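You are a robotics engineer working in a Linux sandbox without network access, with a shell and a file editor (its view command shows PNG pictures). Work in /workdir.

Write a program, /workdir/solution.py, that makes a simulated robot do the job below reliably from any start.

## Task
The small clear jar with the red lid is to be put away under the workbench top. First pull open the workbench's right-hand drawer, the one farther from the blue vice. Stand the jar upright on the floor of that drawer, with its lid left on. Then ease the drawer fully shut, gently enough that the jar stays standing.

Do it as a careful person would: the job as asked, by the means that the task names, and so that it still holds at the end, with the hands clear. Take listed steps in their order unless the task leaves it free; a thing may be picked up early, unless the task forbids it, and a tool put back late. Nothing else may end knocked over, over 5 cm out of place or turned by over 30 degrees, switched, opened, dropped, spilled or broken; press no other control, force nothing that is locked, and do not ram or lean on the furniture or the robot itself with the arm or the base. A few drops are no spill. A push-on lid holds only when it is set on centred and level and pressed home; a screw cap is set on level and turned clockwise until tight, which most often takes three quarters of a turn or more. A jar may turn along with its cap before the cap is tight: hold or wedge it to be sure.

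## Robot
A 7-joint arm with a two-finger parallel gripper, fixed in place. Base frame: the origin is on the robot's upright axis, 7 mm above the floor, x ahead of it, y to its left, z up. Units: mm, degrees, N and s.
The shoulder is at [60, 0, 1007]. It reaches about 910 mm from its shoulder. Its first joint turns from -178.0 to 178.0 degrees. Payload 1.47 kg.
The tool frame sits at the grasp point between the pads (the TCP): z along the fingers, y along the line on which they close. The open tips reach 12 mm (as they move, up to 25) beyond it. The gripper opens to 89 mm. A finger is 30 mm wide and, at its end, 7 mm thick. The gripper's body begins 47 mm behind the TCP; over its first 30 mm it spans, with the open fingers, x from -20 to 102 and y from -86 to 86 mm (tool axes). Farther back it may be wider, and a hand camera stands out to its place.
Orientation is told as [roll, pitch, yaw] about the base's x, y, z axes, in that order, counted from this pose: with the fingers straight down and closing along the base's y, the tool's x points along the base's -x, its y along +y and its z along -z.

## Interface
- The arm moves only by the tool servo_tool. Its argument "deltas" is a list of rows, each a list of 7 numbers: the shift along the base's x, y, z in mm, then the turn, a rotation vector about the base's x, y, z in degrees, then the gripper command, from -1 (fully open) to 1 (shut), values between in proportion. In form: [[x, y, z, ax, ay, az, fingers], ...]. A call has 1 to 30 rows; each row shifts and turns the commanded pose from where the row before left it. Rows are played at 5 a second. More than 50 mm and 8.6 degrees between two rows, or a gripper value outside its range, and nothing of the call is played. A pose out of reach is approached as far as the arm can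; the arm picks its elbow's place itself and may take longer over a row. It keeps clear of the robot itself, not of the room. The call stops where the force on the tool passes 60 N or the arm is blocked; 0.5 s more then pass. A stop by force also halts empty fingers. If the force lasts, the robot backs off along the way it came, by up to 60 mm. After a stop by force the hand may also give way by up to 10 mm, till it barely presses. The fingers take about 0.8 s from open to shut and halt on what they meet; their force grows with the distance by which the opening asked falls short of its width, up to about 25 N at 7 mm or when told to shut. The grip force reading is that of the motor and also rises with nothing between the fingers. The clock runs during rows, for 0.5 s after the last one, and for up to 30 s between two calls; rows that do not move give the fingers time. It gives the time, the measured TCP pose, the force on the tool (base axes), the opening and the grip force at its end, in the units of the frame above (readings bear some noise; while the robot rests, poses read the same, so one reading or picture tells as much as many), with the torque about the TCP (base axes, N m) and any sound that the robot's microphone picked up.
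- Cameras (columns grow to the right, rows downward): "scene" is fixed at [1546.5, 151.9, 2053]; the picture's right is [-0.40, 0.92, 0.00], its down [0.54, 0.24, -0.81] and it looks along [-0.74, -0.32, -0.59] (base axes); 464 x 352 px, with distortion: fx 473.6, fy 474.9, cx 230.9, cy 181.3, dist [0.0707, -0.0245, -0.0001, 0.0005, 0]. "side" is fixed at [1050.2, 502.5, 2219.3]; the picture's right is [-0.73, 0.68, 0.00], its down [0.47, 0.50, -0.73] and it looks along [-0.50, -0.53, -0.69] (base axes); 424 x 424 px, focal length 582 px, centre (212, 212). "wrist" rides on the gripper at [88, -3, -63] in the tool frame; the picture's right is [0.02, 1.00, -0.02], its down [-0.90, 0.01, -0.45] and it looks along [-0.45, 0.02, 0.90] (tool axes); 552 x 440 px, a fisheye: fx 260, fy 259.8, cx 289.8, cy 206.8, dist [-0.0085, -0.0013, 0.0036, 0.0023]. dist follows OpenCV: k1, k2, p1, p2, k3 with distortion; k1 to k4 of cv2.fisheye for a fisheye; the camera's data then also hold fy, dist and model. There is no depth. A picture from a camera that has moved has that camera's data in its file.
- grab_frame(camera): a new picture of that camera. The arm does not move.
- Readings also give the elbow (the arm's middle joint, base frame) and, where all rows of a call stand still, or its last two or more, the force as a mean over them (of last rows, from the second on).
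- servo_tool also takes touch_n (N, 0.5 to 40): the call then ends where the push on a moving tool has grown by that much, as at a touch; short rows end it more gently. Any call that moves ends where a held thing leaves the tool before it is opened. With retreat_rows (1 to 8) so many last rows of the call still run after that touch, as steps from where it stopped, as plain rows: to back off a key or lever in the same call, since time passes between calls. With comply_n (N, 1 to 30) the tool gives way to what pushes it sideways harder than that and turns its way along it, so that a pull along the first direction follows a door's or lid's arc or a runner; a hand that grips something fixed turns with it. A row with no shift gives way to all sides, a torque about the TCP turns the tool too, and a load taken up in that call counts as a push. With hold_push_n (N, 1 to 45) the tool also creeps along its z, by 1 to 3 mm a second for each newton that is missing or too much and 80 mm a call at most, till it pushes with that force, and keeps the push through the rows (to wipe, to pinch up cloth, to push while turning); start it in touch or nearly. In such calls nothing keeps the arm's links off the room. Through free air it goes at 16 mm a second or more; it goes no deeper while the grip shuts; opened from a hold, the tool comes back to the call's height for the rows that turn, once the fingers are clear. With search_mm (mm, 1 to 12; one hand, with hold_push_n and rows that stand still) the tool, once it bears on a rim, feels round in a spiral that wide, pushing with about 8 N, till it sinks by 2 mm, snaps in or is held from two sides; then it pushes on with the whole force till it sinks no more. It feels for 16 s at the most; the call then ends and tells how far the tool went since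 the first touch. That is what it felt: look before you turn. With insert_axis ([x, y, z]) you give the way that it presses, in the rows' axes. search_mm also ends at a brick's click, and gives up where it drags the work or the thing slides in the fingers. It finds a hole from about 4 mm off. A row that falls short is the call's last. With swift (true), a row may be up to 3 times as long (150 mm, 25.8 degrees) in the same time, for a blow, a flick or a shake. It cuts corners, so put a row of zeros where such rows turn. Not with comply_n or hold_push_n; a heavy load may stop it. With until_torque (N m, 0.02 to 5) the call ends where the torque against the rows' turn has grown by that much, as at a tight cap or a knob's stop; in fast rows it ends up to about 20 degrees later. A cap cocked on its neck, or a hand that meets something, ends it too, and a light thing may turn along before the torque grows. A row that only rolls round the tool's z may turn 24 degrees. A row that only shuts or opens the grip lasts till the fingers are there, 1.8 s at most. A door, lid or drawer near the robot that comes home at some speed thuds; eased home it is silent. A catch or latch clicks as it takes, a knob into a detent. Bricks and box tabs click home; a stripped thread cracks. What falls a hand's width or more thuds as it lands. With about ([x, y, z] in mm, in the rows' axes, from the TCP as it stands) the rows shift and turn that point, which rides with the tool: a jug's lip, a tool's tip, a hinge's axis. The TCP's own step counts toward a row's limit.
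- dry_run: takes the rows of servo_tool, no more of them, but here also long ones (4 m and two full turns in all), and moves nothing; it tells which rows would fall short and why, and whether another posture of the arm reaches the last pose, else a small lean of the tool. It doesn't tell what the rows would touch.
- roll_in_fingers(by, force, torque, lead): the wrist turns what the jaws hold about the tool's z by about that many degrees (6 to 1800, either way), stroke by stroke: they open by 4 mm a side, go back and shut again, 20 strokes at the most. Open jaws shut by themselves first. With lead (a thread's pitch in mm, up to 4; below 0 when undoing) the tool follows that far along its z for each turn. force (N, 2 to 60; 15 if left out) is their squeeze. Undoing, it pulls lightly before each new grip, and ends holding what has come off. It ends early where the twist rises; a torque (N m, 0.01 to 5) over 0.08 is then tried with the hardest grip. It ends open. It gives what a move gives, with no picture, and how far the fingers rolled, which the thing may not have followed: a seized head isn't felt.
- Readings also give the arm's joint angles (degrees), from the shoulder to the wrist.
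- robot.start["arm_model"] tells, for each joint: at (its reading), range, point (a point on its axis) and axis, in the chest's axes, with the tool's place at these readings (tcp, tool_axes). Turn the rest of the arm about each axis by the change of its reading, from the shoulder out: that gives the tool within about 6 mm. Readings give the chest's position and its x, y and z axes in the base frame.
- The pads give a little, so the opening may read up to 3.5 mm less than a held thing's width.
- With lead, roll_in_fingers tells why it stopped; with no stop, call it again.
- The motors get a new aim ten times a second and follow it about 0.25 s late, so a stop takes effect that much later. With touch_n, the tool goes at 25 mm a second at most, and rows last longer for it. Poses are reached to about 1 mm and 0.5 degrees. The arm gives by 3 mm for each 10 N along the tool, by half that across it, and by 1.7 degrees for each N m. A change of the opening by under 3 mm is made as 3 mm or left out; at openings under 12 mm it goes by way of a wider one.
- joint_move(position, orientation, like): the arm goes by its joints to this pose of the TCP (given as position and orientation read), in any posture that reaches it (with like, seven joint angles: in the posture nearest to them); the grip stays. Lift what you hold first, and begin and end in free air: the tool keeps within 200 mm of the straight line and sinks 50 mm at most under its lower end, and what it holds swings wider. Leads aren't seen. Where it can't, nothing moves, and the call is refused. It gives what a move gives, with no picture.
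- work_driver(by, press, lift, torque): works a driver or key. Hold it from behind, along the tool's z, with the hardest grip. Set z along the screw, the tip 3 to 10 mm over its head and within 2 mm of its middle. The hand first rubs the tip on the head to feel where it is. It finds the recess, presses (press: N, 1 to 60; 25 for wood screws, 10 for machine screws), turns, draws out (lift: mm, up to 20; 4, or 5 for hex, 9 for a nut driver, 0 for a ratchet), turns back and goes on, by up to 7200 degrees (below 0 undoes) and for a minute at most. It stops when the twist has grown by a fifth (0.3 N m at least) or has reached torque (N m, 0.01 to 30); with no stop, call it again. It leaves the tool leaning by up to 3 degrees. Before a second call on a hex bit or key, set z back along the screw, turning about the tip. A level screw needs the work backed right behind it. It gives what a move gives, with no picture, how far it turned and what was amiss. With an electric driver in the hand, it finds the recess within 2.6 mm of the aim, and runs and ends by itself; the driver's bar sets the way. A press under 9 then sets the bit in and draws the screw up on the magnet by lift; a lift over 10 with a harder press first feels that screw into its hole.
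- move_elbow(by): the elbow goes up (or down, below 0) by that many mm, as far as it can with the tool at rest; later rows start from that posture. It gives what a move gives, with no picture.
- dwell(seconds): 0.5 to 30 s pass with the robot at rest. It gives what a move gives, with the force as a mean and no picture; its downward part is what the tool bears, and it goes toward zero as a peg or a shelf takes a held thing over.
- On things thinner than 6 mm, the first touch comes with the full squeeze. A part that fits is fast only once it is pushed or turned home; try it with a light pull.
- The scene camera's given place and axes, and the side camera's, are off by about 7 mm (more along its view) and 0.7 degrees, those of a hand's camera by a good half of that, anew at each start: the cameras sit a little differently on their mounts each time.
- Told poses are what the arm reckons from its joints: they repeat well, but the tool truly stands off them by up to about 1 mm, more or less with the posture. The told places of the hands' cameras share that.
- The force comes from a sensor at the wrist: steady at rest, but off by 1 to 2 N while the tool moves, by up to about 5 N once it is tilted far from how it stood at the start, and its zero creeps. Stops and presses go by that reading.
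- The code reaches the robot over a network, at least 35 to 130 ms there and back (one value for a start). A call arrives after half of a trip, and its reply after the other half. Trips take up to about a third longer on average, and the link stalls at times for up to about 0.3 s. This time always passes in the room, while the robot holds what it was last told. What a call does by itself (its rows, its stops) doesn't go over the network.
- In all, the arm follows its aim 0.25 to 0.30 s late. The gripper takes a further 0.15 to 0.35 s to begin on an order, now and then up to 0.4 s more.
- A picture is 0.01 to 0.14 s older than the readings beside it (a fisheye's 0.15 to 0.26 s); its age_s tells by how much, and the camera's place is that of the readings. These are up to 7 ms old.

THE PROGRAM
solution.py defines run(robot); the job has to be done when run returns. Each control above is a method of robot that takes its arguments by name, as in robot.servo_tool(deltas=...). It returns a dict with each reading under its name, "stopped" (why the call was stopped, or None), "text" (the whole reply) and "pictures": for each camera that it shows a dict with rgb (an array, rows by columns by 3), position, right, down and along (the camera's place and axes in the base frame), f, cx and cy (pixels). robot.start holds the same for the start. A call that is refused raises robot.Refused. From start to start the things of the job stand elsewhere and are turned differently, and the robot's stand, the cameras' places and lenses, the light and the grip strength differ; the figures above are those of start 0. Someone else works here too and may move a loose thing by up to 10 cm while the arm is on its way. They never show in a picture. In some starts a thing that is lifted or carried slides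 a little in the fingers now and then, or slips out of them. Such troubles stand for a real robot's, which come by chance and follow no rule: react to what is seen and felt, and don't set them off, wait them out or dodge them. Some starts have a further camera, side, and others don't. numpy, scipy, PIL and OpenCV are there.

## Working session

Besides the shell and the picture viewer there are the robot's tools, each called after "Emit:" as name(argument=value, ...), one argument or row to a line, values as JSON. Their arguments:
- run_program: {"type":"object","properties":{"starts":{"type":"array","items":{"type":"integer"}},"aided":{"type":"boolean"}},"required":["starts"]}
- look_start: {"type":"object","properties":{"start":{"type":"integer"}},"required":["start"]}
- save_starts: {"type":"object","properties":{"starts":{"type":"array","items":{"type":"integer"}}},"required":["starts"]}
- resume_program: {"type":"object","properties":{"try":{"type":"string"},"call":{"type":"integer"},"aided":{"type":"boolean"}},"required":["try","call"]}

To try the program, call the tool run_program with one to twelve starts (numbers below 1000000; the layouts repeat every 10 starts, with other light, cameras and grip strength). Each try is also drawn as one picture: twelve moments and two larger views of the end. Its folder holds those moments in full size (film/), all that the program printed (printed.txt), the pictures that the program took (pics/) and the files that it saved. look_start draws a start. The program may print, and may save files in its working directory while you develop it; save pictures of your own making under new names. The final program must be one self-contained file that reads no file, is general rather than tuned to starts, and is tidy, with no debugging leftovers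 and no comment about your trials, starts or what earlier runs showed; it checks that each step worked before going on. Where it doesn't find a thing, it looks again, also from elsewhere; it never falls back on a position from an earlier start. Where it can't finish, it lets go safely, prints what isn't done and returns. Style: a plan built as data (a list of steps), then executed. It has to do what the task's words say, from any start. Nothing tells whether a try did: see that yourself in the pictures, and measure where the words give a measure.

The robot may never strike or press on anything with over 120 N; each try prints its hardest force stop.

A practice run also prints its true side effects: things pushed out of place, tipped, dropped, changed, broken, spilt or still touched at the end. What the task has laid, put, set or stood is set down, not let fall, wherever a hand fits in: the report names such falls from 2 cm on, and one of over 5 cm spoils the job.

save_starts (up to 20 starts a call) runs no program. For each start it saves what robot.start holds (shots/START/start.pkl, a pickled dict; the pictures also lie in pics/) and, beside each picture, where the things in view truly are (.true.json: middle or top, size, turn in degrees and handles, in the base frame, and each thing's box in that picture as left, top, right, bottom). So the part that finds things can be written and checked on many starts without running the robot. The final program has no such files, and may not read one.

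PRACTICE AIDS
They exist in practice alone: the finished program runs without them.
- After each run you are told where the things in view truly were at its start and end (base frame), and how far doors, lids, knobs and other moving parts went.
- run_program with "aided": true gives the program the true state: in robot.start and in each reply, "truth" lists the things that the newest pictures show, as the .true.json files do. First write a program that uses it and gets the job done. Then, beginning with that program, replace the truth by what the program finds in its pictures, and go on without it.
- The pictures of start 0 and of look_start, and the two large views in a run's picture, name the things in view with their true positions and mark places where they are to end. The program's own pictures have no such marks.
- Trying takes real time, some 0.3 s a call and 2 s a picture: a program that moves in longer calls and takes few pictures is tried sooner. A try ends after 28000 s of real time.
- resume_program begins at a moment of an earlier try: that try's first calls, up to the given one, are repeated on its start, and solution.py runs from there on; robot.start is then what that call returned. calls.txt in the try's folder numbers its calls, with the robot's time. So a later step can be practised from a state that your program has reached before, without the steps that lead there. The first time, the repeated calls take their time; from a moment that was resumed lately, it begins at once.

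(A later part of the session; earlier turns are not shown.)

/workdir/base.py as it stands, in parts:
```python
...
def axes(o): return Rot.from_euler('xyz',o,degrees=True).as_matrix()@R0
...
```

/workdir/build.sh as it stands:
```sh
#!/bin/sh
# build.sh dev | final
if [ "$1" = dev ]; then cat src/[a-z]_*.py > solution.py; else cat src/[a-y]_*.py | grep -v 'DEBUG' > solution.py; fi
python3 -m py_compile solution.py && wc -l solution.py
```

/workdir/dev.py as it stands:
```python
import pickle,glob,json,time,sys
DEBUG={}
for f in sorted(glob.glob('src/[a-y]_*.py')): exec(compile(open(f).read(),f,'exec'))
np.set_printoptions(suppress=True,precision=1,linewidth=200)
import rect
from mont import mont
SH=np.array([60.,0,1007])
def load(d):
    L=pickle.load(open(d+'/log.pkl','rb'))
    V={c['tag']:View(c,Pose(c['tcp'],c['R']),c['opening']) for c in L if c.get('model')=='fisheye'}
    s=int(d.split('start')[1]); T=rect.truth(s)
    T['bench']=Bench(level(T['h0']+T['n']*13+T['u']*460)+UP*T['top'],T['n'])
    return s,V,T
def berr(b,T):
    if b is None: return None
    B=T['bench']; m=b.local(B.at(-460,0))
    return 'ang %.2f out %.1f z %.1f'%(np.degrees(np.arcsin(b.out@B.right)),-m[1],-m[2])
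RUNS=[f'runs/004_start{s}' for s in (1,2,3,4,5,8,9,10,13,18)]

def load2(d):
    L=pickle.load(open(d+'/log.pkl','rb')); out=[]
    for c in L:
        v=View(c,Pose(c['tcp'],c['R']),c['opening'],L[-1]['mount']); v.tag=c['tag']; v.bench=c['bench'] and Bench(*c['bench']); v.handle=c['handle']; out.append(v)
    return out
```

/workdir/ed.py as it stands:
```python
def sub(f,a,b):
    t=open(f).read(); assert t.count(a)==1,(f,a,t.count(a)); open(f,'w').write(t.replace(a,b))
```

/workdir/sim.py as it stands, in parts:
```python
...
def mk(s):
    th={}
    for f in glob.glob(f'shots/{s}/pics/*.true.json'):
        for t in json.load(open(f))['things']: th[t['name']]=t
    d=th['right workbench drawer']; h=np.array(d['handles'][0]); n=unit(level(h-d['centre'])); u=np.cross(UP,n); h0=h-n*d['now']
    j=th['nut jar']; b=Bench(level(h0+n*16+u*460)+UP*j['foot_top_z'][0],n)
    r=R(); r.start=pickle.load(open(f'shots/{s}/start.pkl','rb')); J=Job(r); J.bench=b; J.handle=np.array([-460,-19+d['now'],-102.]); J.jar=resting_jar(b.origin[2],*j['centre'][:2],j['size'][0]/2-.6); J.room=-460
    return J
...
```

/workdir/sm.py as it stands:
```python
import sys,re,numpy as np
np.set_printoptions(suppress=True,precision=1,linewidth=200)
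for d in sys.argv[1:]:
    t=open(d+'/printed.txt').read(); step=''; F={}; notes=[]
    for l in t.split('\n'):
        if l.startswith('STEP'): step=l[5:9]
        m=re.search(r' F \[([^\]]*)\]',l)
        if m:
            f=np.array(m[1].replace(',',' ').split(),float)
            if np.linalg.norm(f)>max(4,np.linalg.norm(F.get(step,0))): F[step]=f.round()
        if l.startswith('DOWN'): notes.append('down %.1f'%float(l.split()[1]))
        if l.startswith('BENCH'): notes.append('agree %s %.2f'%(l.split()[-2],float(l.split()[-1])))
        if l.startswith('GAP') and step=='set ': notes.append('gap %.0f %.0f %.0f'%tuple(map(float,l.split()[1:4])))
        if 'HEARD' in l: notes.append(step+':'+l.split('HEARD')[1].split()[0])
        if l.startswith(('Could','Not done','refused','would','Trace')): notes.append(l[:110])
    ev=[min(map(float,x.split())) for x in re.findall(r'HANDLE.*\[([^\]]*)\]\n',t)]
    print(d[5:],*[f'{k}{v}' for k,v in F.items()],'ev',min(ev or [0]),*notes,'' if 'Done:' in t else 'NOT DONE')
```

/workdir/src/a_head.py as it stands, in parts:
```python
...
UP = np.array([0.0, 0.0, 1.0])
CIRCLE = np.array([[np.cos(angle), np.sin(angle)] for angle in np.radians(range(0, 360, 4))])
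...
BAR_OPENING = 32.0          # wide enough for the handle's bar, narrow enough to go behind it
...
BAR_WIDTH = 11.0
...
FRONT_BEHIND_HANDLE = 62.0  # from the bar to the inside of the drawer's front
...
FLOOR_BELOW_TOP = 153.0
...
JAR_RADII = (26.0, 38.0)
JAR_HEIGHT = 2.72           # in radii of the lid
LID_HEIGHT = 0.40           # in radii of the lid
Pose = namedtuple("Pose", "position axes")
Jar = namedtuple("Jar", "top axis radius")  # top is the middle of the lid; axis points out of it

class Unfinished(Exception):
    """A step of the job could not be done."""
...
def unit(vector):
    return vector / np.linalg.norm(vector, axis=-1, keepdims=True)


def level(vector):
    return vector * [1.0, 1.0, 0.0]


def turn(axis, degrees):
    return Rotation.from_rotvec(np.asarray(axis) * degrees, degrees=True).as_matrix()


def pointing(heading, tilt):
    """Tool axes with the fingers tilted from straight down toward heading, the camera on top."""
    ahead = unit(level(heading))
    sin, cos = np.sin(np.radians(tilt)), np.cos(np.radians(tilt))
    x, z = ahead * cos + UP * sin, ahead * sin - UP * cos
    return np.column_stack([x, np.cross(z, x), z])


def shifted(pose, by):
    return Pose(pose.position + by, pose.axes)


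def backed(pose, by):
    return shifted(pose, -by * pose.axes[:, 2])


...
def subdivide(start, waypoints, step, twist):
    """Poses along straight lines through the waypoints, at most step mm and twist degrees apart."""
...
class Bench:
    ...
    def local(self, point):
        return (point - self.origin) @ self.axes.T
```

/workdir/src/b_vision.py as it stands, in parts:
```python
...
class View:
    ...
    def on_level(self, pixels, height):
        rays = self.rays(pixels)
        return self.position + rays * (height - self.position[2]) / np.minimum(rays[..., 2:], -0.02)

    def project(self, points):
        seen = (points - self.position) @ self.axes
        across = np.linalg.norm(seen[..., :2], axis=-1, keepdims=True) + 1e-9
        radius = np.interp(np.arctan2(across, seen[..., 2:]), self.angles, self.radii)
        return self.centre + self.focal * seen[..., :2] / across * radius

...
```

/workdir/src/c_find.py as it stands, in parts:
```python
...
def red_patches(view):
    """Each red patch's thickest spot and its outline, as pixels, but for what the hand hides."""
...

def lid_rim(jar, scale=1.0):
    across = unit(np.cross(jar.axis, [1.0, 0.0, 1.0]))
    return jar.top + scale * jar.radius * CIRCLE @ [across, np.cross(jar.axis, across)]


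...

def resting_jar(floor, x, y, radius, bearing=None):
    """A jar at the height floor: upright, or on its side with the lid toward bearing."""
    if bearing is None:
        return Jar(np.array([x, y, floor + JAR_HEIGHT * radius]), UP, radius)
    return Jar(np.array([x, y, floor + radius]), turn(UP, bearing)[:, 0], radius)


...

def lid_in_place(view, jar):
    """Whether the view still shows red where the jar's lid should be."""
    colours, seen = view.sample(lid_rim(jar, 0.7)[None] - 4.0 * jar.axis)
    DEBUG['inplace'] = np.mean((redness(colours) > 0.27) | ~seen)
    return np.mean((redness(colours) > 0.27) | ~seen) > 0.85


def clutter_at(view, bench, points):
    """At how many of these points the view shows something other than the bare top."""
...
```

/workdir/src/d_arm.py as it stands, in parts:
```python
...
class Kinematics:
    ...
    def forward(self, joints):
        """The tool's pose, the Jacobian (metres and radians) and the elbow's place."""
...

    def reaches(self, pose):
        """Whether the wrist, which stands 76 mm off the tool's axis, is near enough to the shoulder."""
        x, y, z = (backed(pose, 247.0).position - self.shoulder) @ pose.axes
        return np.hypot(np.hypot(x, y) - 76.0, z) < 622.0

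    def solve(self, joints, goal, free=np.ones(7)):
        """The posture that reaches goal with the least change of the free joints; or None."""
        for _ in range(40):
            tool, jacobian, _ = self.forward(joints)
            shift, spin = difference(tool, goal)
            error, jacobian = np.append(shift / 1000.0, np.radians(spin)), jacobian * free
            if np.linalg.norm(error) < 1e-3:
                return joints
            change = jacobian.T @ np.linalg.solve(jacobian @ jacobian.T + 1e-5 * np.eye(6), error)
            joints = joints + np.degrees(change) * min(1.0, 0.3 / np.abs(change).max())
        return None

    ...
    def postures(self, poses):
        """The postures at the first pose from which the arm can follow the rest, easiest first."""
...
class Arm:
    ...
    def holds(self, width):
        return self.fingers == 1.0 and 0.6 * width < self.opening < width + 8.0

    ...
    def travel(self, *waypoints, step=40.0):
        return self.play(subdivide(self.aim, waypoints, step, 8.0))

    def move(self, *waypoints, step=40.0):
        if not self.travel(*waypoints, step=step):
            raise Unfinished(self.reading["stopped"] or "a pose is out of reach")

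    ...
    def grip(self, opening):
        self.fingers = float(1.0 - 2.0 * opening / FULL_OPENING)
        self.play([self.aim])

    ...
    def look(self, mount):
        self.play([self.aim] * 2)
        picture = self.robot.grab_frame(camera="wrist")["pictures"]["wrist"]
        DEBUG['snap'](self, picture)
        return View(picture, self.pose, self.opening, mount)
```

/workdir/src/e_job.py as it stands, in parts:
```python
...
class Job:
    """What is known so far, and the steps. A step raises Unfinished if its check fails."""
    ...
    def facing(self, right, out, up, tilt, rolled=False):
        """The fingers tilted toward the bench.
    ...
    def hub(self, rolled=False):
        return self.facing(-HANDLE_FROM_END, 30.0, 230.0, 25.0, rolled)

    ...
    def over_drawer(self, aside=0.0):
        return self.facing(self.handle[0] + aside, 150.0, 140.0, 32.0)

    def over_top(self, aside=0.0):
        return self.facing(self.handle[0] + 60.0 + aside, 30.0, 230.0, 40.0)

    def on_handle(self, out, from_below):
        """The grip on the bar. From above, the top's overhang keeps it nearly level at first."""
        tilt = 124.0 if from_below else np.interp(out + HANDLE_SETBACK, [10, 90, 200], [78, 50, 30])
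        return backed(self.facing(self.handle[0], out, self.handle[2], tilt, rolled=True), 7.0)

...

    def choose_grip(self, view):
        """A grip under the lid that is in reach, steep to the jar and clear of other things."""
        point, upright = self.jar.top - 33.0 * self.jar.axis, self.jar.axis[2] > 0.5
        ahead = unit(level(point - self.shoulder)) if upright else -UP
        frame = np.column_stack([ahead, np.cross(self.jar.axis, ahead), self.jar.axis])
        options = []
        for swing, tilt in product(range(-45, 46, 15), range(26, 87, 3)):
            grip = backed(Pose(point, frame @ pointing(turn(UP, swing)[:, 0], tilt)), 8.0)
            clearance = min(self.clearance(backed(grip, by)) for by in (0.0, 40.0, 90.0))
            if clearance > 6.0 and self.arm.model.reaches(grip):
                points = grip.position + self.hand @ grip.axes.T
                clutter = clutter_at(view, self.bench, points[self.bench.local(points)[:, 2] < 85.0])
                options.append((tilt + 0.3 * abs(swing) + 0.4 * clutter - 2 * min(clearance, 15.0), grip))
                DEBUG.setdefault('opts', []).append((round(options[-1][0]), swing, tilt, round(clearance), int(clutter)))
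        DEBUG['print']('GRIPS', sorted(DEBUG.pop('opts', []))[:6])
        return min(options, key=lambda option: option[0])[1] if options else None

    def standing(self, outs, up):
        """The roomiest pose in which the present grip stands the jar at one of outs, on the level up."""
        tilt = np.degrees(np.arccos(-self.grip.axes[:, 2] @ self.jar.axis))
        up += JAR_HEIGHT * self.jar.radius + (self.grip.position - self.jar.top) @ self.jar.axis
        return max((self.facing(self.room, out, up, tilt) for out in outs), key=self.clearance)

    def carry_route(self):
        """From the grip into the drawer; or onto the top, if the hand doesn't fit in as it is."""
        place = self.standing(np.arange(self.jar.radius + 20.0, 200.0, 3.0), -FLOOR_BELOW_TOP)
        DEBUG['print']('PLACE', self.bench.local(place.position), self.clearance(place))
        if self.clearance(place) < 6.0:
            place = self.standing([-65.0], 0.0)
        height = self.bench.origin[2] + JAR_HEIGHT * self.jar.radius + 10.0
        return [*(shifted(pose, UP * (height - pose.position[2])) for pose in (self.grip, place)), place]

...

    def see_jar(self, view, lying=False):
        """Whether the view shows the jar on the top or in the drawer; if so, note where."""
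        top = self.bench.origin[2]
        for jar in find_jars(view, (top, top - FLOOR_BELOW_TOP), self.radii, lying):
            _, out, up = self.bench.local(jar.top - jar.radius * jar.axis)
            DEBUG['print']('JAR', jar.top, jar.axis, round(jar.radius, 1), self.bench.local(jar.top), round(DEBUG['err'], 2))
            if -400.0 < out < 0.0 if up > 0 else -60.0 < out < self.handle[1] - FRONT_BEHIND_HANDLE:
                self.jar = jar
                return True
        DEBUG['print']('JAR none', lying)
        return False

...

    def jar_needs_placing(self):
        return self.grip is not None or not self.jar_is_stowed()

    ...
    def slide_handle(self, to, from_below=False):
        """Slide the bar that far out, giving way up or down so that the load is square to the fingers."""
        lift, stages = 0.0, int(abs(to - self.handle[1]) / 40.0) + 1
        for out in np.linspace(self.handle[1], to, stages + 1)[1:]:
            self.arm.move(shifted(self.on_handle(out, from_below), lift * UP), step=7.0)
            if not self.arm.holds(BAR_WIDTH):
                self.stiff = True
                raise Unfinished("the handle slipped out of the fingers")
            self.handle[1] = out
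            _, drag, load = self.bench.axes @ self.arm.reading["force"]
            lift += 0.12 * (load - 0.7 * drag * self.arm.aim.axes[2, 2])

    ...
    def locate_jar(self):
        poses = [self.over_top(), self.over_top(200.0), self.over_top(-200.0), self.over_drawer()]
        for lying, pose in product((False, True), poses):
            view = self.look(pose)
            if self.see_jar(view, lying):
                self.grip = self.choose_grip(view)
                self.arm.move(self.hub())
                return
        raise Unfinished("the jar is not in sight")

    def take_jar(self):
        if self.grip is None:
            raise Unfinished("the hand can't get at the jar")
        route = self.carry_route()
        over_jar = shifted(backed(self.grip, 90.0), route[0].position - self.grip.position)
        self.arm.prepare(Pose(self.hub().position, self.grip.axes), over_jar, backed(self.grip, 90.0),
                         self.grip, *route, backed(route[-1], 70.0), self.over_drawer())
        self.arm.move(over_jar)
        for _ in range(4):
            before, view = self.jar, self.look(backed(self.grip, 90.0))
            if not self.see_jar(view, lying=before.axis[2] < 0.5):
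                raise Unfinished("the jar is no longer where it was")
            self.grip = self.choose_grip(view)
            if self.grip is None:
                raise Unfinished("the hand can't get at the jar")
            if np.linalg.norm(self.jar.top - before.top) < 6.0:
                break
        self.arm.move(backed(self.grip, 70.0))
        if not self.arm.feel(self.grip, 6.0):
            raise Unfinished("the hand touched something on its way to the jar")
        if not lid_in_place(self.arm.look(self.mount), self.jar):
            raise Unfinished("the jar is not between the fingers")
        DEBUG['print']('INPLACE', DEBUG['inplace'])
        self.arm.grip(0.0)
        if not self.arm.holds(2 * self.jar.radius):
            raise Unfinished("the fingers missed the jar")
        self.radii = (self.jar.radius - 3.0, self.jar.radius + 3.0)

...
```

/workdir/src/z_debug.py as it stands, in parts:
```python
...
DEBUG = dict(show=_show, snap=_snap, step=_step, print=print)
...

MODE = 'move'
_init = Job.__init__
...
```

```bash
cd /workdir && cat > t10.py <<'E'
import sim,dev
from sim import *
from multiprocessing import Pool
dev.clutter_at=lambda *a:0
J=mk(0); m=J.arm.model; print(m.low,m.high)
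for j4 in (0,10,15,19,25,30,40,50):
    p,jac,_=m.forward(np.array([0,57,0,j4,0,30,0.])); x,y,z=(backed(p,247).position-m.shoulder)@p.axes
    print(j4,round(np.hypot(np.hypot(x,y)-76,z)),round(np.linalg.svd(jac)[1][-1],3),round(np.linalg.norm(p.position-m.shoulder)))
def f(s):
    J=mk(s); j0=J.jar; J.handle[1]=np.clip(J.bench.local(J.shoulder)[1]-330,280,320)-5; out=[]
    for a in range(0,360,45):
      for r in (50,100):
        J.jar=j0._replace(top=j0.top+turn(UP,a)@unit(level(j0.top-J.shoulder))*r)
        d=np.linalg.norm(level(J.jar.top-J.shoulder))
        J.grip=J.choose_grip(None)
        if J.grip is None: out.append('%d:X'%d); continue
        route=J.carry_route(); oj=shifted(backed(J.grip,90),route[0].position-J.grip.position)
        w=[Pose(J.hub().position,J.grip.axes),oj,backed(J.grip,90),J.grip,*route,backed(route[-1],70),J.over_drawer()]
        P=J.arm.model.postures(subdivide(w[0],w,35,12))
        out.append('%d:%d%s%s'%(d,np.degrees(np.arccos(-J.grip.axes[2,2]))+.5,'' if P else 'NOPOST','T' if J.bench.local(route[-1].position)[2]>0 else ''))
    return s,sorted(out)
with Pool(5) as p:
    for s,o in p.map(f,range(10)): print(s,*o)
E
python3 t10.py
```

```text
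[-175. -116. -175.   -3. -175.  -95. -175.] [175. 118. 175. 181. 175. 178. 175.]
0 636 0.052 888
10 645 0.029 892
15 647 0.018 892
19 648 0.009 891
25 649 0.005 887
30 647 0.016 882
40 641 0.039 869
50 631 0.061 849
0 752:26 784:26 784:26 802:29 817:35 817:35 853:47 853:47 858:47 858:47 888:X 888:X 902:X 925:X 925:X 952:X
1 680:26 713:26 713:26 730:26 745:26 745:26 782:26 782:26 786:26 786:26 816:35 816:35 830:38 854:47 854:47 880:62T
2 600:26 633:26 633:26 650:26 665:26 665:26 702:26 702:26 707:26 707:26 736:26 736:26 750:26 774:26 774:26 800:29
3 707:26 739:26 739:26 757:26 772:26 772:26 808:32 808:32 813:32 813:32 843:41 843:41 857:47 880:65T 880:65T 907:X
4 660:26 693:26 693:26 710:26 725:26 725:26 761:26 761:26 766:26 766:26 796:29 796:29 810:32 833:38 833:38 860:50
5 680:26 712:26 712:26 730:26 745:26 745:26 781:26 781:26 786:26 786:26 816:32 816:32 830:38 853:47 853:47 880:62
6 584:26 617:26 617:26 634:26 649:26 649:26 685:26 685:26 691:26 691:26 720:26 720:26 734:26 758:26 758:26 784:26
7 675:26 708:26 708:26 725:26 741:26 741:26 777:26 777:26 782:26 782:26 811:32 811:32 825:35 849:44 849:44 875:59T
8 665:26 698:26 698:26 715:26 731:26 731:26 767:26 767:26 772:26 772:26 801:29 801:29 815:35 839:41 839:41 865:50
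9 739:26 772:26 772:26 789:26 805:29 805:29 841:41 841:41 845:44 845:44 875:59 875:59 889:X 913:X 913:X 939:X
```

```bash
cd /workdir && python3 - <<'E'
from ed import sub
import re
def between(f,a,b,new):
    t=open(f).read(); i=t.index(a); j=t.index(b,i); open(f,'w').write(t[:i]+new+t[j:])
sub('src/a_head.py','''Jar = namedtuple("Jar", "top axis radius")  # top is the middle of the lid; axis points out of it''','''Jar = namedtuple("Jar", "top radius")  # the middle of the lid's upper face, and the lid's radius''')
between('src/c_find.py','def lid_rim','def lid_in_place','''def lid_ring(jar, depth, scale=1.0):
    """Points round the lid, depth under its upper face."""
    return jar.top - depth * UP + scale * jar.radius * CIRCLE @ np.eye(2, 3)


def lid_misfit(view, pixels, jar):
    """How far each pixel lies outside the lid's outline, and that outline's length, in pixels."""
    rims = view.project(np.vstack([lid_ring(jar, 1.0), lid_ring(jar, LID_HEIGHT * jar.radius)]))
    extents = (rims @ CIRCLE.T).max(0)
    return (pixels @ CIRCLE.T - extents).max(1), 2 * np.pi * extents.mean()


def standing_jar(floor, x, y, radius):
    return Jar(np.array([x, y, floor + JAR_HEIGHT * radius]), radius)


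def find_jars(view, floors, radii):
    """The jars, standing at these heights, whose lid would match a red patch; the best match first."""
    found = []
    for (core, pixels), floor in product(red_patches(view), floors):
        height = floor + JAR_HEIGHT * np.mean(radii)
        if not radii[0] < np.ptp(view.on_level(pixels, height), axis=0).max() < 7 * radii[1]:
            continue
        fit = least_squares(lambda values: lid_misfit(view, pixels, standing_jar(floor, *values))[0],
                            [*view.on_level(core, height)[:2], np.mean(radii)],
                            loss="cauchy", f_scale=0.8, max_nfev=40)
        jar = standing_jar(floor, *fit.x)
        gaps, length = lid_misfit(view, pixels, jar)
        match = 1.1 * (np.abs(gaps) < 0.007 * length).sum() / length
        DEBUG.setdefault('fits', []).append((jar.top.round(), round(float(jar.radius), 1), round(float(match), 2)))
        if radii[0] < jar.radius < radii[1] and match > 0.65:
            found.append((match, jar))
    DEBUG['err'] = max([m for m, _ in found] + [0])
    return [jar for _, jar in sorted(found, key=lambda pair: -pair[0])]


''')
sub('src/c_find.py',"lid_rim(jar, 0.7)[None] - 4.0 * jar.axis","lid_ring(jar, 4.0, scale=0.7)[None]")
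between('src/d_arm.py','    def reaches','    def solve','''    def spare_reach(self, pose):
        """How much farther from the shoulder the wrist, 76 mm off the tool's axis, could still go."""
        x, y, z = (backed(pose, 247.0).position - self.shoulder) @ pose.axes
        return 640.0 - np.hypot(np.hypot(x, y) - 76.0, z)

''')
between('src/e_job.py','    def choose_grip','    def carry_route','''    def choose_grip(self, view):
        """A grip under the lid that is steep, well in reach and clear of other things; or None."""
        point, options = self.jar.top - 33.0 * UP, []
        for swing, tilt in product(range(-45, 46, 15), range(26, 87, 3)):
            grip = backed(Pose(point, pointing(turn(UP, swing) @ (point - self.shoulder), tilt)), 8.0)
            clearance = min(self.clearance(backed(grip, by)) for by in (0.0, 40.0, 90.0))
            spare = self.arm.model.spare_reach(grip)
            if clearance > 6.0 and spare > 0.0:
                points = grip.position + self.hand @ grip.axes.T
                clutter = clutter_at(view, self.bench, points[self.bench.local(points)[:, 2] < 85.0])
                ease = 2.0 * min(clearance, 15.0) + 1.5 * min(spare, 18.0)
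                options.append((tilt + 0.3 * abs(swing) + 0.4 * clutter - ease, grip))
                DEBUG.setdefault('opts', []).append((round(options[-1][0]), swing, tilt, round(clearance), int(clutter), round(spare)))
        DEBUG['print']('GRIPS', sorted(DEBUG.pop('opts', []))[:6])
        DEBUG.get('pick', len)(options)
        return min(options, key=lambda option: option[0])[1] if options else None

    def standing(self, outs, up):
        """The roomiest pose in which the present grip stands the jar at one of outs, on the level up."""
        tilt = np.degrees(np.arccos(-self.grip.axes[2, 2]))
        up += JAR_HEIGHT * self.jar.radius + self.grip.position[2] - self.jar.top[2]
        return max((self.facing(self.room, out, up, tilt) for out in outs), key=self.clearance)

''')
between('src/e_job.py','    def see_jar','    def jar_needs_placing','''    def see_jar(self, view):
        """Whether the view shows the jar standing on the top or in the drawer; if so, note where."""
        top = self.bench.origin[2]
        for jar in find_jars(view, (top, top - FLOOR_BELOW_TOP), self.radii):
            _, out, up = self.bench.local(jar.top)
            back, front = (-400.0, 0.0) if up > 0 else (-60.0, self.handle[1] - FRONT_BEHIND_HANDLE)
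            DEBUG['print']('JAR', jar.top, round(jar.radius, 1), self.bench.local(jar.top), round(DEBUG['err'], 2))
            if back < out < front:
                self.jar = jar
                return True
        DEBUG['print']('JAR none')
        return False

    # Conditions

    def jar_is_stowed(self):
        return self.jar.top[2] < self.bench.origin[2]

''')
sub('src/e_job.py','''        poses = [self.over_top(), self.over_top(200.0), self.over_top(-200.0), self.over_drawer()]
        for lying, pose in product((False, True), poses):
            view = self.look(pose)
            if self.see_jar(view, lying):
''','''        for pose in (self.over_top(), self.over_top(200.0), self.over_top(-200.0), self.over_drawer()):
            view = self.look(pose)
            if self.see_jar(view):
''')
sub('src/e_job.py','"the jar is not in sight"','"no upright jar is in sight"')
sub('src/e_job.py',"self.see_jar(view, lying=before.axis[2] < 0.5)","self.see_jar(view)")
sub('src/z_debug.py',"MODE = 'move'","MODE = 'flat'")
open('src/z_debug.py','a').write('''def _pick(options):
    job = DEBUG['job']
    if DEBUG['mode'] == 'flat' and job.radii == JAR_RADII:
        far = np.linalg.norm(level(job.jar.top - job.shoulder)) > 820
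        options[:] = [o for o in options if (job.arm.model.spare_reach(o[1]) < 7 if far else -o[1].axes[2, 2] < 0.35)]
DEBUG['pick'] = _pick
''')
E
sed -i 's/resting_jar/standing_jar/' sim.py; sh build.sh dev; python3 t10.py | tail -10
```

```text
1078 solution.py
0 752:26 784:26 784:26 802:29 817:32 817:32 853:44 853:44 858:47 858:47 888:62 888:62 902:X 925:X 925:X 952:X
1 680:26 713:26 713:26 730:26 745:26 745:26 782:26 782:26 786:26 786:26 816:32 816:32 830:38 854:44 854:44 880:59
2 600:26 633:26 633:26 650:26 665:26 665:26 702:26 702:26 707:26 707:26 736:26 736:26 750:26 774:26 774:26 800:29
3 707:26 739:26 739:26 757:26 772:26 772:26 808:29 808:29 813:32 813:32 843:41 843:41 857:47 880:62T 880:62T 907:X
4 660:26 693:26 693:26 710:26 725:26 725:26 761:26 761:26 766:26 766:26 796:29 796:29 810:32 833:38 833:38 860:47
5 680:26 712:26 712:26 730:26 745:26 745:26 781:26 781:26 786:26 786:26 816:32 816:32 830:38 853:44 853:44 880:59
6 584:26 617:26 617:26 634:26 649:26 649:26 685:26 685:26 691:26 691:26 720:26 720:26 734:26 758:26 758:26 784:26
7 675:26 708:26 708:26 725:26 741:26 741:26 777:26 777:26 782:26 782:26 811:32 811:32 825:35 849:44 849:44 875:56T
8 665:26 698:26 698:26 715:26 731:26 731:26 767:26 767:26 772:26 772:26 801:29 801:29 815:32 839:41 839:41 865:50
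9 739:26 772:26 772:26 789:26 805:29 805:29 841:41 841:41 845:41 845:41 875:56 875:56 889:62 913:X 913:X 939:X
```

Emit:
run_program(
  starts=[37,39,40,41,43],
  aided=true,
)

```text
start 37: the program ran to its end; ended at 206 s after 158 calls; force stops 0; side effects: none; picture: runs/015_start37/film.png
truly, at the start (base frame, mm): right workbench drawer middle [748.0, -389.0, 742.0], slid to 62.8 (shut 0.0, open 544.0); nut jar middle [596.0, -561.0, 905.0], turned 111.0 degrees; spent battery tub middle [494.0, -642.0, 900.0], turned -122.0 degrees; jar lid middle [596.0, -561.0, 941.0], turned 111.0 degrees
truly, at the end (base frame, mm): right workbench drawer middle [797.0, -428.0, 742.0], slid to -0.0 (shut 0.0, open 544.0); nut jar middle [758.0, -397.0, 752.0], turned 160.0 degrees; cross screwdriver middle [794.0, -420.0, 883.0], turned 60.0 degrees; jar lid middle [758.0, -397.0, 788.0], turned 160.0 degrees; sanding block middle [718.0, -605.0, 881.0], turned -116.0 degrees; hammer middle [1036.0, -236.0, 881.0], turned -137.0 degrees; spent battery tub middle [494.0, -642.0, 900.0], turned -122.0 degrees
truly, parts that move: right workbench drawer slides from 0 (shut) to 544 (open) mm: 62.8 at the start, 0 to 288.4 on the way, -0 at the end

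start 39: the program ran to its end; ended at 165 s after 125 calls; force stops 0; side effects: none; picture: runs/015_start39/film.png
truly, at the start (base frame, mm): right workbench drawer middle [137.0, -927.0, 733.0], slid to 0.0 (shut 0.0, open 544.0); nut jar middle [54.0, -840.0, 900.0], turned -133.0 degrees; spent battery tub middle [-186.0, -829.0, 893.0], turned 142.0 degrees
truly, at the end (base frame, mm): right workbench drawer middle [137.0, -927.0, 733.0], slid to 0.1 (shut 0.0, open 544.0); nut jar middle [135.0, -919.0, 747.0], turned -135.0 degrees; cross screwdriver middle [75.0, -960.0, 874.0], turned 47.0 degrees; jar lid middle [135.0, -919.0, 786.0], turned -135.0 degrees; hammer middle [401.0, -973.0, 873.0], turned 177.0 degrees; sanding block middle [-62.0, -944.0, 873.0], turned 144.0 degrees; spent battery tub middle [-186.0, -829.0, 893.0], turned 142.0 degrees
truly, parts that move: right workbench drawer slides from 0 (shut) to 544 (open) mm: 0 at the start, 0 to 327.6 on the way, 0.1 at the end; started screw turns from 0 (shut) to 1656 (open) degrees: 0 at the start, 0 to 0 on the way, 0 at the end

start 40: the program ran to its end; ended at 163 s after 125 calls; force stops 0; side effects: none; picture: runs/015_start40/film.png
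truly, at the start (base frame, mm): right workbench drawer middle [192.0, -897.0, 728.0], slid to 0.0 (shut 0.0, open 544.0); nut jar middle [285.0, -822.0, 893.0], turned 76.0 degrees
truly, at the end (base frame, mm): right workbench drawer middle [192.0, -897.0, 728.0], slid to -0.0 (shut 0.0, open 544.0); nut jar middle [191.0, -907.0, 740.0], turned 62.0 degrees; cross screwdriver middle [167.0, -913.0, 867.0], turned -12.0 degrees; jar lid middle [191.0, -907.0, 777.0], turned 62.0 degrees; hammer middle [469.0, -902.0, 868.0], turned -156.0 degrees
truly, parts that move: right workbench drawer slides from 0 (shut) to 544 (open) mm: 0 at the start, 0 to 332.6 on the way, -0 at the end; started screw turns from 0 (shut) to 1656 (open) degrees: 0 at the start, 0 to 0 on the way, 0 at the end; started nail slides from 0 (shut) to 24 (open) mm: 0 at the start, 0 to 0 on the way, 0 at the end; parts scale tare button slides from 0 (shut) to 2 (open) mm: -0 at the start, -0 to -0 on the way, -0 at the end

start 41: the program ran to its end; ended at 209 s after 159 calls; force stops 0; side effects: none; picture: runs/015_start41/film.png
truly, at the start (base frame, mm): right workbench drawer middle [655.0, -646.0, 731.0], slid to 0.0 (shut 0.0, open 544.0); nut jar middle [495.0, -648.0, 899.0], turned -134.0 degrees; jar lid middle [495.0, -648.0, 938.0], turned -134.0 degrees
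truly, at the end (base frame, mm): right workbench drawer middle [655.0, -646.0, 731.0], slid to -0.0 (shut 0.0, open 544.0); nut jar middle [627.0, -612.0, 746.0], turned -136.0 degrees; cross screwdriver middle [647.0, -669.0, 872.0], turned 53.0 degrees; jar lid middle [627.0, -612.0, 785.0], turned -136.0 degrees; hammer middle [903.0, -490.0, 871.0], turned -161.0 degrees
truly, parts that move: right workbench drawer slides from 0 (shut) to 544 (open) mm: 0 at the start, 0 to 293.6 on the way, -0 at the end; started screw turns from 0 (shut) to 1656 (open) degrees: 0 at the start, 0 to 0 on the way, 0 at the end

start 43: the program ran to its end; ended at 212 s after 158 calls; force stops 0; side effects: none; picture: runs/015_start43/film.png
truly, at the start (base frame, mm): right workbench drawer middle [148.0, -892.0, 731.0], slid to 0.0 (shut 0.0, open 544.0); nut jar middle [144.0, -803.0, 894.0], turned 154.0 degrees; jar lid middle [144.0, -803.0, 929.0], turned 154.0 degrees; spent battery tub middle [-181.0, -776.0, 891.0], turned 170.0 degrees; cross screwdriver middle [128.0, -911.0, 872.0], turned -23.0 degrees
truly, at the end (base frame, mm): right workbench drawer middle [148.0, -892.0, 731.0], slid to 0.0 (shut 0.0, open 544.0); nut jar middle [143.0, -876.0, 741.0], turned 142.0 degrees; cross screwdriver middle [128.0, -911.0, 872.0], turned -23.0 degrees; hammer middle [405.0, -931.0, 870.0], turned 158.0 degrees; jar lid middle [143.0, -876.0, 776.0], turned 142.0 degrees; spent battery tub middle [-181.0, -776.0, 891.0], turned 170.0 degrees
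truly, parts that move: right workbench drawer slides from 0 (shut) to 544 (open) mm: 0 at the start, 0 to 329.3 on the way, 0 at the end; started screw turns from 0 (shut) to 1656 (open) degrees: 0 at the start, 0 to 0 on the way, 0 at the end; parts scale tare button slides from 0 (shut) to 2 (open) mm: -0 at the start, -0 to -0 on the way, -0 at the end; started nail slides from 0 (shut) to 24 (open) mm: 0 at the start, 0 to 0 on the way, 0 at the end
```

```bash
cd /workdir && python3 sm.py runs/015*; grep -h 'PLACE' runs/015_start41/printed.txt
```

```text
015_start37 pull[ 0. -5. -7.] ease[ 0. 12. -0.] ev 48.0 agree 794 0.37 down 0.4 Could not see the jar standing there: the jar does not stand in the drawer yet. down 1.2 ease:click 
015_start39 pull[  2.  -2. -17.] ease[-1. 13.  8.] ev 43.0 agree 738 0.64 down 1.2 ease:click 
015_start40 pull[ 2. -3.  5.] ease[ 4. 14.  1.] ev 42.0 agree 747 0.43 down 0.1 ease:click 
015_start41 pull[  6. -19.  16.] ease[-0. 18.  8.] ev 25.0 agree 703 0.25 down 0.7 Could not see the jar standing there: the jar does not stand in the drawer yet. down 0.1 ease:click 
015_start43 pull[-3. -5. -8.] take[-2. -5. -3.] set [-2. -5. -3.] ease[-4.  4.  6.] ev 43.0 agree 773 0.50 down 1.7 Could not see the jar standing there: the jar does not stand in the drawer yet. down -0.2 ease:click 
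PLACE [-458.5   52.4  -95.2] -24.814589198249053
INPLACE 1.0
PLACE [-458.5   52.7  -94.5] -25.062127892095873
PLACE [-458.5   93.6  -92.7] 24.767997301275454
INPLACE 1.0
PLACE [-458.5   94.6  -90.3] 25.670843700260242
```

```bash
cd /workdir && grep -l 'leant\|thud' runs/00[6-9]*/printed.txt runs/01*/printed.txt; python3 - <<'E'
from ed import sub
sub('src/e_job.py','''            self.arm.move(shifted(self.on_handle(out, from_below), lift * UP), step=7.0)
            if not self.arm.holds(BAR_WIDTH):
                self.stiff = True
                raise Unfinished("the handle slipped out of the fingers")
''','''            arrived = self.arm.travel(shifted(self.on_handle(out, from_below), lift * UP), step=7.0)
            if not (arrived and self.arm.holds(BAR_WIDTH)):
                self.stiff = True
                raise Unfinished("the drawer did not follow the hand")
''')
sub('src/z_debug.py',"MODE = 'flat'","MODE = 'weak'")
open('src/z_debug.py','a').write('''_slide2 = Job.slide_handle
def _test_slide2(self, to, from_below=False):
    if DEBUG['mode'] == 'weak' and not from_below and (to > 0 and self.handle[1] < 30):
        self.arm.grip(BAR_OPENING); self.arm.travel(shifted(self.arm.aim, 35 * self.bench.out)); self.arm.grip(0.0)
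    _slide2(self, to, from_below)
Job.slide_handle = _test_slide2
''')
E
sh build.sh dev
```

```text
runs/010_start42/printed.txt
runs/011_start36/printed.txt
runs/011_start38/printed.txt
runs/011_start41/printed.txt
1084 solution.py
```

Emit:
run_program(
  starts=[42,22,36,40],
  aided=true,
)

```text
start 42: the program ran to its end; ended at 208 s after 169 calls; force stops 0; side effects: none; picture: runs/016_start42/film.png
truly, at the start (base frame, mm): right workbench drawer middle [752.0, 548.0, 742.0], slid to 0.0 (shut 0.0, open 544.0); nut jar middle [590.0, 458.0, 907.0], turned -76.0 degrees; jar lid middle [590.0, 458.0, 944.0], turned -76.0 degrees
truly, at the end (base frame, mm): right workbench drawer middle [752.0, 548.0, 742.0], slid to 0.0 (shut 0.0, open 544.0); nut jar middle [733.0, 525.0, 754.0], turned -78.0 degrees; cross screwdriver middle [728.0, 557.0, 882.0], turned 168.0 degrees; jar lid middle [733.0, 525.0, 791.0], turned -78.0 degrees; sanding block middle [885.0, 431.0, 882.0], turned -78.0 degrees; hammer middle [623.0, 757.0, 882.0], turned -38.0 degrees; spent battery tub middle [925.0, 275.0, 904.0], turned -33.0 degrees
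truly, parts that move: right workbench drawer slides from 0 (shut) to 544 (open) mm: 0 at the start, 0 to 321.4 on the way, 0 at the end

start 22: the program ran to its end; ended at 222 s after 171 calls; force stops 0; side effects: none; picture: runs/016_start22/film.png
truly, at the start (base frame, mm): right workbench drawer middle [752.0, 548.0, 742.0], slid to 0.0 (shut 0.0, open 544.0); nut jar middle [590.0, 458.0, 907.0], turned -76.0 degrees
truly, at the end (base frame, mm): right workbench drawer middle [752.0, 548.0, 742.0], slid to 0.0 (shut 0.0, open 544.0); nut jar middle [721.0, 518.0, 754.0], turned -90.0 degrees; cross screwdriver middle [728.0, 557.0, 882.0], turned 168.0 degrees; jar lid middle [721.0, 518.0, 791.0], turned -90.0 degrees; sanding block middle [885.0, 431.0, 882.0], turned -78.0 degrees; hammer middle [623.0, 757.0, 882.0], turned -38.0 degrees; spent battery tub middle [925.0, 275.0, 904.0], turned -33.0 degrees
truly, parts that move: right workbench drawer slides from 0 (shut) to 544 (open) mm: 0 at the start, 0 to 301.8 on the way, 0 at the end

start 36: the program ran to its end; ended at 210 s after 167 calls; force stops 0; side effects: none; picture: runs/016_start36/film.png
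truly, at the start (base frame, mm): right workbench drawer middle [656.0, -560.0, 735.0], slid to 0.0 (shut 0.0, open 544.0); nut jar middle [453.0, -560.0, 903.0], turned 17.0 degrees; spent battery tub middle [336.0, -694.0, 895.0], turned -144.0 degrees
truly, at the end (base frame, mm): right workbench drawer middle [656.0, -560.0, 735.0], slid to -0.0 (shut 0.0, open 544.0); nut jar middle [623.0, -524.0, 750.0], turned 22.0 degrees; jar lid middle [623.0, -524.0, 790.0], turned 22.0 degrees; cross screwdriver middle [669.0, -611.0, 876.0], turned 30.0 degrees; spent battery tub middle [336.0, -694.0, 895.0], turned -144.0 degrees; hammer middle [910.0, -396.0, 875.0], turned -143.0 degrees
truly, parts that move: right workbench drawer slides from 0 (shut) to 544 (open) mm: 0 at the start, 0 to 286.7 on the way, -0 at the end

start 40: the program ran to its end; ended at 221 s after 168 calls; force stops 0; side effects: none; picture: runs/016_start40/film.png
truly, at the start (base frame, mm): right workbench drawer middle [192.0, -897.0, 728.0], slid to 0.0 (shut 0.0, open 544.0); nut jar middle [285.0, -822.0, 893.0], turned 76.0 degrees
truly, at the end (base frame, mm): right workbench drawer middle [192.0, -897.0, 728.0], slid to -0.0 (shut 0.0, open 544.0); nut jar middle [191.0, -918.0, 740.0], turned 61.0 degrees; cross screwdriver middle [167.0, -913.0, 867.0], turned -12.0 degrees; hammer middle [469.0, -902.0, 868.0], turned -156.0 degrees; jar lid middle [191.0, -918.0, 777.0], turned 61.0 degrees
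truly, parts that move: right workbench drawer slides from 0 (shut) to 544 (open) mm: 0 at the start, 0 to 330.5 on the way, -0 at the end; started screw turns from 0 (shut) to 1656 (open) degrees: 0 at the start, 0 to 0 on the way, 0 at the end; started nail slides from 0 (shut) to 24 (open) mm: 0 at the start, 0 to 0 on the way, 0 at the end; parts scale tare button slides from 0 (shut) to 2 (open) mm: -0 at the start, -0 to -0 on the way, -0 at the end
```

```bash
cd /workdir && python3 sm.py runs/016*; grep -h 'leant\|thud' runs/016*/printed.txt | cut -c1-250
```

```text
016_start22 pull[  0. -21.   6.] hook[  2. -20.  -7.] ease[-1. 24. -1.] ev 23.0 agree 580 0.48 Could not pull the right-hand drawer open: the drawer did not follow the hand. down 7.2 ease:click 
016_start36 hook[  0. -13.   0.] pull[  8. -14.  12.] ease[  1.  17. -10.] ev 32.0 agree 797 0.41 Could not pull the right-hand drawer open: the drawer did not follow the hand. down 0.7 ease:click 
016_start40 pull[-2. -1. -4.] hook[ 1. -2. -6.] ease[-3. -3. -4.] ev 38.0 agree 751 0.52 Could not pull the right-hand drawer open: the drawer did not follow the hand. down 0.2 ease:click 
016_start42 hook[-0.  0. -4.] ease[-4.  9.  7.] ev 32.0 agree 609 0.42 Could not pull the right-hand drawer open: the drawer did not follow the hand. down 0.2 ease:click 
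```

```bash
cd /workdir && python3 - <<'E'
import glob,re,numpy as np
v=[]
for f in glob.glob('runs/009*/printed.txt')+glob.glob('runs/01[0-9]*/printed.txt'):
    for x in re.findall(r'HANDLE.*\[([^\]]*)\]\n',open(f).read()):
        e=list(map(float,x.split())); v.append((round(np.mean(e)),e,f[5:16]))
print(len(v),sorted(v)[:6])
m=[]
for f in glob.glob('runs/009*/printed.txt')+glob.glob('runs/01[02-9]*/printed.txt'):
    m+=[(float(l.split()[-1]),f[5:16]) for l in open(f) if l.startswith('JAR [')]
print(sorted(m)[:5])
E
grep -c 'JAR none' runs/01[02456]*/printed.txt | grep -v ':0'; sh build.sh final; awk 'length>110{print FILENAME": "FNR": "length}' solution.py; python3 -m pyflakes solution.py 2>&1 | head; python3 - <<'E'
import ast,re
t=open('/workdir/solution.py').read(); tr=ast.parse(t)
names={n.name for n in ast.walk(tr) if isinstance(n,(ast.FunctionDef,ast.ClassDef))}|{x.id for n in tr.body if isinstance(n,ast.Assign) for x in n.targets}
print([n for n in names if len(re.findall(r'\b'+n+r'\b',t))<2])
for f in ast.walk(tr):
    if isinstance(f,ast.FunctionDef):
        st={n.id for n in ast.walk(f) if isinstance(n,ast.Name) and isinstance(n.ctx,ast.Store)}|{a.arg for a in f.args.args}
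        ld={n.id for n in ast.walk(f) if isinstance(n,ast.Name) and isinstance(n.ctx,ast.Load)}
        if st-ld-{'_','self'}: print(f.name,st-ld)
E
sed -n '/# The steps/,$p' solution.py
```

```text
356 [(33, [26.0, 40.0], '010_start38'), (36, [40.0, 37.0, 32.0], '016_start22'), (36, [43.0, 28.0, 36.0], '009_start45'), (37, [41.0, 33.0], '010_start39'), (37, [45.0, 33.0, 32.0], '016_start36'), (37, [45.0, 35.0, 32.0], '016_start42')]
[(0.67, '014_start42'), (0.75, '014_start37'), (0.76, '015_start41'), (0.79, '009_start37'), (0.79, '015_start37')]
runs/015_start37/printed.txt:2
runs/015_start41/printed.txt:3
runs/015_start43/printed.txt:3
984 solution.py
python3.13: No module named pyflakes
[]
find_edge {'row'}
    # The steps

    def find_bench(self):
        """Look about for the front edge, and trust it once it has been seen square on."""
        start = self.arm.pose.position
        self.arm.travel(shifted(self.arm.aim, UP * max(self.shoulder[2] + 120.0 - start[2], 0.0)))
        for swing in (0, -50, 50, -100, 100):
            heading = turn(UP, swing) @ unit(level(start - self.shoulder))
            for _ in range(3):
                self.arm.prepare(Pose(self.shoulder + 520.0 * heading + 140.0 * UP, pointing(heading, 38.0)))
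                self.views = [self.arm.look(self.mount)]
                edge = find_edge(self.views[0], USUAL_BENCH_HEIGHT, self.shoulder)
                if edge is None:
                    break
                if edge.out @ heading < -0.96:
                    self.bench = edge
                    return
                heading = -edge.out
        raise Unfinished("the workbench is not in sight")

    def find_corner(self):
        for right in (50.0, 200.0, -120.0, 330.0):
            view = self.look(self.facing(right, 10.0, 250.0, 32.0))
            rough = find_edge(view, self.bench.origin[2], self.shoulder)
            edge = rough and refine_edge([view], rough)
            end = edge and find_right_end(view, edge)
            if end is not None:
                self.views.append(view)
                self.bench = Bench(edge.at(end, 0.0), edge.out)
                return
        raise Unfinished("the top's right-hand corner is not in sight")

    def measure_bench(self):
        poses = [self.facing(-300.0, 10.0, 210.0, 26.0), self.facing(-520.0, 10.0, 250.0, 34.0),
                 self.facing(-520.0, 10.0, 200.0, 24.0, True), self.facing(-560.0, 130.0, 180.0, 40.0, True)]
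        self.arm.prepare(*poses)
        views = [self.look(pose) for pose in poses]
        for search in (24.0, 6.0):
            fit = calibrate(views + self.views, self.bench, self.mount, search)
            if fit is None:
                raise Unfinished("the pictures of the top don't agree")
            self.mount, self.bench = fit
        self.bench = refine_edge(views[:2], self.bench)
        self.handle = np.array([-HANDLE_FROM_END, -HANDLE_SETBACK, -HANDLE_BELOW_TOP])

    def free_drawer(self):
        self.take_handle(OVERHANG_CLEARED + 10.0, from_below=True)
        self.slide_handle(OVERHANG_CLEARED + 10.0, from_below=True)
        self.leave_handle()

    def open_drawer(self):
        wide = np.clip(self.bench.local(self.shoulder)[1] - 330.0, 280.0, 320.0)
        self.take_handle(wide)
        self.slide_handle(wide)
        self.leave_handle()
        if self.handle[1] < wide - 25.0:
            raise Unfinished("the drawer did not come out far enough")

    def choose_room(self):
        self.arm.grip(FULL_OPENING)
        self.arm.prepare(self.hub(), self.over_drawer(), self.over_top())
        for aside in (0.0, 90.0, -90.0):
            self.room = find_room(self.look(self.over_drawer(aside)), self.bench, self.handle)
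            if self.room is not None:
                return
        raise Unfinished("no bare place is in sight on the drawer's floor")

    def locate_jar(self):
        for pose in (self.over_top(), self.over_top(200.0), self.over_top(-200.0), self.over_drawer()):
            view = self.look(pose)
            if self.see_jar(view):
                self.grip = self.choose_grip(view)
                self.arm.move(self.hub())
                return
        raise Unfinished("no upright jar is in sight")

    def take_jar(self):
        if self.grip is None:
            raise Unfinished("the hand can't get at the jar")
        route = self.carry_route()
        over_jar = shifted(backed(self.grip, 90.0), route[0].position - self.grip.position)
        self.arm.prepare(Pose(self.hub().position, self.grip.axes), over_jar, backed(self.grip, 90.0),
                         self.grip, *route, backed(route[-1], 70.0), self.over_drawer())
        self.arm.move(over_jar)
        for _ in range(4):
            before, view = self.jar, self.look(backed(self.grip, 90.0))
            if not self.see_jar(view):
                raise Unfinished("the jar is no longer where it was")
            self.grip = self.choose_grip(view)
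            if self.grip is None:
                raise Unfinished("the hand can't get at the jar")
            if np.linalg.norm(self.jar.top - before.top) < 6.0:
                break
        self.arm.move(backed(self.grip, 70.0))
        if not self.arm.feel(self.grip, 6.0):
            raise Unfinished("the hand touched something on its way to the jar")
        if not lid_in_place(self.arm.look(self.mount), self.jar):
            raise Unfinished("the jar is not between the fingers")
        self.arm.grip(0.0)
        if not self.arm.holds(2 * self.jar.radius):
            raise Unfinished("the fingers missed the jar")
        self.radii = (self.jar.radius - 3.0, self.jar.radius + 3.0)

    def set_jar_down(self):
        *route, place = self.carry_route()
        self.arm.move(*route, step=15.0)
        self.arm.travel(shifted(place, LONGEST_SLIDE * UP), step=15.0)
        self.arm.lower(shifted(place, -15.0 * UP))
        if not self.arm.holds(2 * self.jar.radius):
            raise Unfinished("the jar slipped out of the fingers")
        if not -12.0 < self.arm.pose.position[2] - place.position[2] < LONGEST_SLIDE:
            raise Unfinished("the jar did not touch down where the floor should be")
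        self.arm.grip(FULL_OPENING)
        self.withdraw()

    def check_jar(self):
        for aside in (0.0, 90.0, -90.0):
            if self.see_jar(self.look(self.over_drawer(aside))) and self.jar_is_stowed():
                self.arm.move(self.hub())
                return
        raise Unfinished("the jar does not stand in the drawer yet")

    def shut_drawer(self):
        from_below = self.handle_needs_hooking()
        self.take_handle(-HANDLE_SETBACK, from_below)
        self.slide_handle(min(12.0 - HANDLE_SETBACK, self.handle[1]), from_below)
        home = self.press_home()
        self.leave_handle()
        if not home or self.handle[1] > 12.0 - HANDLE_SETBACK:
            self.stiff = True
            raise Unfinished("the drawer stopped short of shut")

    def withdraw(self):
        """Let go, putting a held jar back where it came from, and take the hand up and clear."""
        if self.handle is None:
            return
        if self.jar and self.arm.holds(2 * self.jar.radius):
            lifted = shifted(self.carry_route()[0], 15.0 * UP)
            rise = UP * (lifted.position[2] - self.arm.aim.position[2])
            self.arm.travel(shifted(self.arm.aim, rise), lifted, step=15.0)
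            self.arm.lower(shifted(self.arm.aim, -240.0 * UP))
            self.arm.grip(FULL_OPENING)
        elif self.arm.opening < BAR_OPENING - 3.0:
            self.arm.grip(BAR_OPENING)
        away = backed(self.arm.aim, 70.0)
        self.arm.travel(away, step=15.0)
        rise = 140.0 - self.bench.local(self.arm.aim.position)[2]
        self.arm.travel(shifted(self.arm.aim, UP * max(rise, 0.0)))


Step = namedtuple("Step", "name action retry_from needed", defaults=[lambda job: True])

PLAN = [
    Step("find the workbench", Job.find_bench, Job.find_bench),
    Step("find its right-hand end", Job.find_corner, Job.find_bench),
    Step("measure its top", Job.measure_bench, Job.find_bench),
    Step("hook the stiff drawer from below", Job.free_drawer, Job.free_drawer, Job.handle_needs_hooking),
    Step("pull the right-hand drawer open", Job.open_drawer, Job.free_drawer),
    Step("find room in the drawer", Job.choose_room, Job.open_drawer),
    Step("find the jar", Job.locate_jar, Job.choose_room),
    Step("take hold of the jar", Job.take_jar, Job.choose_room, Job.jar_needs_placing),
    Step("set the jar down in the drawer", Job.set_jar_down, Job.choose_room, Job.jar_needs_placing),
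    Step("see the jar standing there", Job.check_jar, Job.choose_room),
    Step("ease the drawer shut", Job.shut_drawer, Job.shut_drawer),
]
ATTEMPTS = 4


def run(robot):
    job, index = Job(robot), 0
    actions, failures = [step.action for step in PLAN], [0] * len(PLAN)
    while index < len(PLAN):
        step = PLAN[index]
        try:
            if step.needed(job):
                step.action(job)
            index += 1
        except (Unfinished, robot.Refused) as reason:
            print(f"Could not {step.name}: {reason}.")
            job.withdraw()
            failures[index] += 1
            if failures[index] == ATTEMPTS:
                print("Not done: " + "; ".join(later.name for later in PLAN[index:]) + ".")
                return
            index = actions.index(step.retry_from)
    print("Done: the jar stands in the right-hand drawer, and the drawer is shut.")
```

```bash
cd /workdir && grep -B1 '^JAR' runs/009_start37/printed.txt runs/015_start41/printed.txt | cut -c1-130; python3 - <<'E'
import glob,numpy as np
m=[]
for f in glob.glob('runs/009*/printed.txt')+glob.glob('runs/012*/printed.txt'):
    m.append((f[9:16],[float(l.split()[-1]) for l in open(f) if l.startswith('JAR [')]))
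print(sorted(m,key=lambda x:min(x[1]))[:8])
E
```

```text
runs/009_start37/printed.txt-  snap 12
runs/009_start37/printed.txt:JAR [ 596.5 -562.3  947. ] [0. 0. 1.] 29.7 [-226.5 -176.2   80.8] 0.79
--
runs/009_start37/printed.txt-  snap 13
runs/009_start37/printed.txt:JAR [ 595.8 -561.4  946.8] [0. 0. 1.] 29.6 [-226.8 -175.2   80.6] 0.99
--
runs/009_start37/printed.txt-  snap 15
runs/009_start37/printed.txt:JAR [ 533.3 -217.4  793.4] [0. 0. 1.] 29.5 [-456.2   88.8  -72.8] 1.0
--
runs/015_start41/printed.txt-  snap 12
runs/015_start41/printed.txt:JAR [ 494.9 -649.2  944.2] 32.4 [-331.6 -151.    88.2] 0.96
--
runs/015_start41/printed.txt-  snap 13
runs/015_start41/printed.txt:JAR [ 494.  -648.5  944.9] 32.7 [-331.2 -150.    88.9] 0.99
--
runs/015_start41/printed.txt-  snap 15
runs/015_start41/printed.txt:JAR none
--
runs/015_start41/printed.txt-  snap 16
runs/015_start41/printed.txt:JAR none
--
runs/015_start41/printed.txt-  snap 17
runs/015_start41/printed.txt:JAR none
--
runs/015_start41/printed.txt-  snap 19
runs/015_start41/printed.txt:JAR [ 549.9 -510.9  942.1] 31.6 [-460.3  -76.2   86.1] 0.76
--
runs/015_start41/printed.txt-  snap 20
runs/015_start41/printed.txt:JAR [ 546.9 -509.6  944.5] 32.6 [-458.6  -73.3   88.5] 0.99
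--
runs/015_start41/printed.txt-  snap 22
runs/015_start41/printed.txt:JAR [ 445.7 -381.6  790.8] 32.3 [-458.    89.9  -65.2] 0.99
[('start37', [0.79, 0.99, 1.0]), ('start57', [0.8, 0.98, 0.99]), ('start42', [0.82, 0.99, 1.02]), ('start40', [0.89, 0.85, 0.99]), ('start47', [0.88, 1.0, 1.01]), ('start50', [0.89, 0.97, 1.02]), ('start45', [0.9, 0.99, 1.0]), ('start52', [0.9, 0.99, 1.0])]
```

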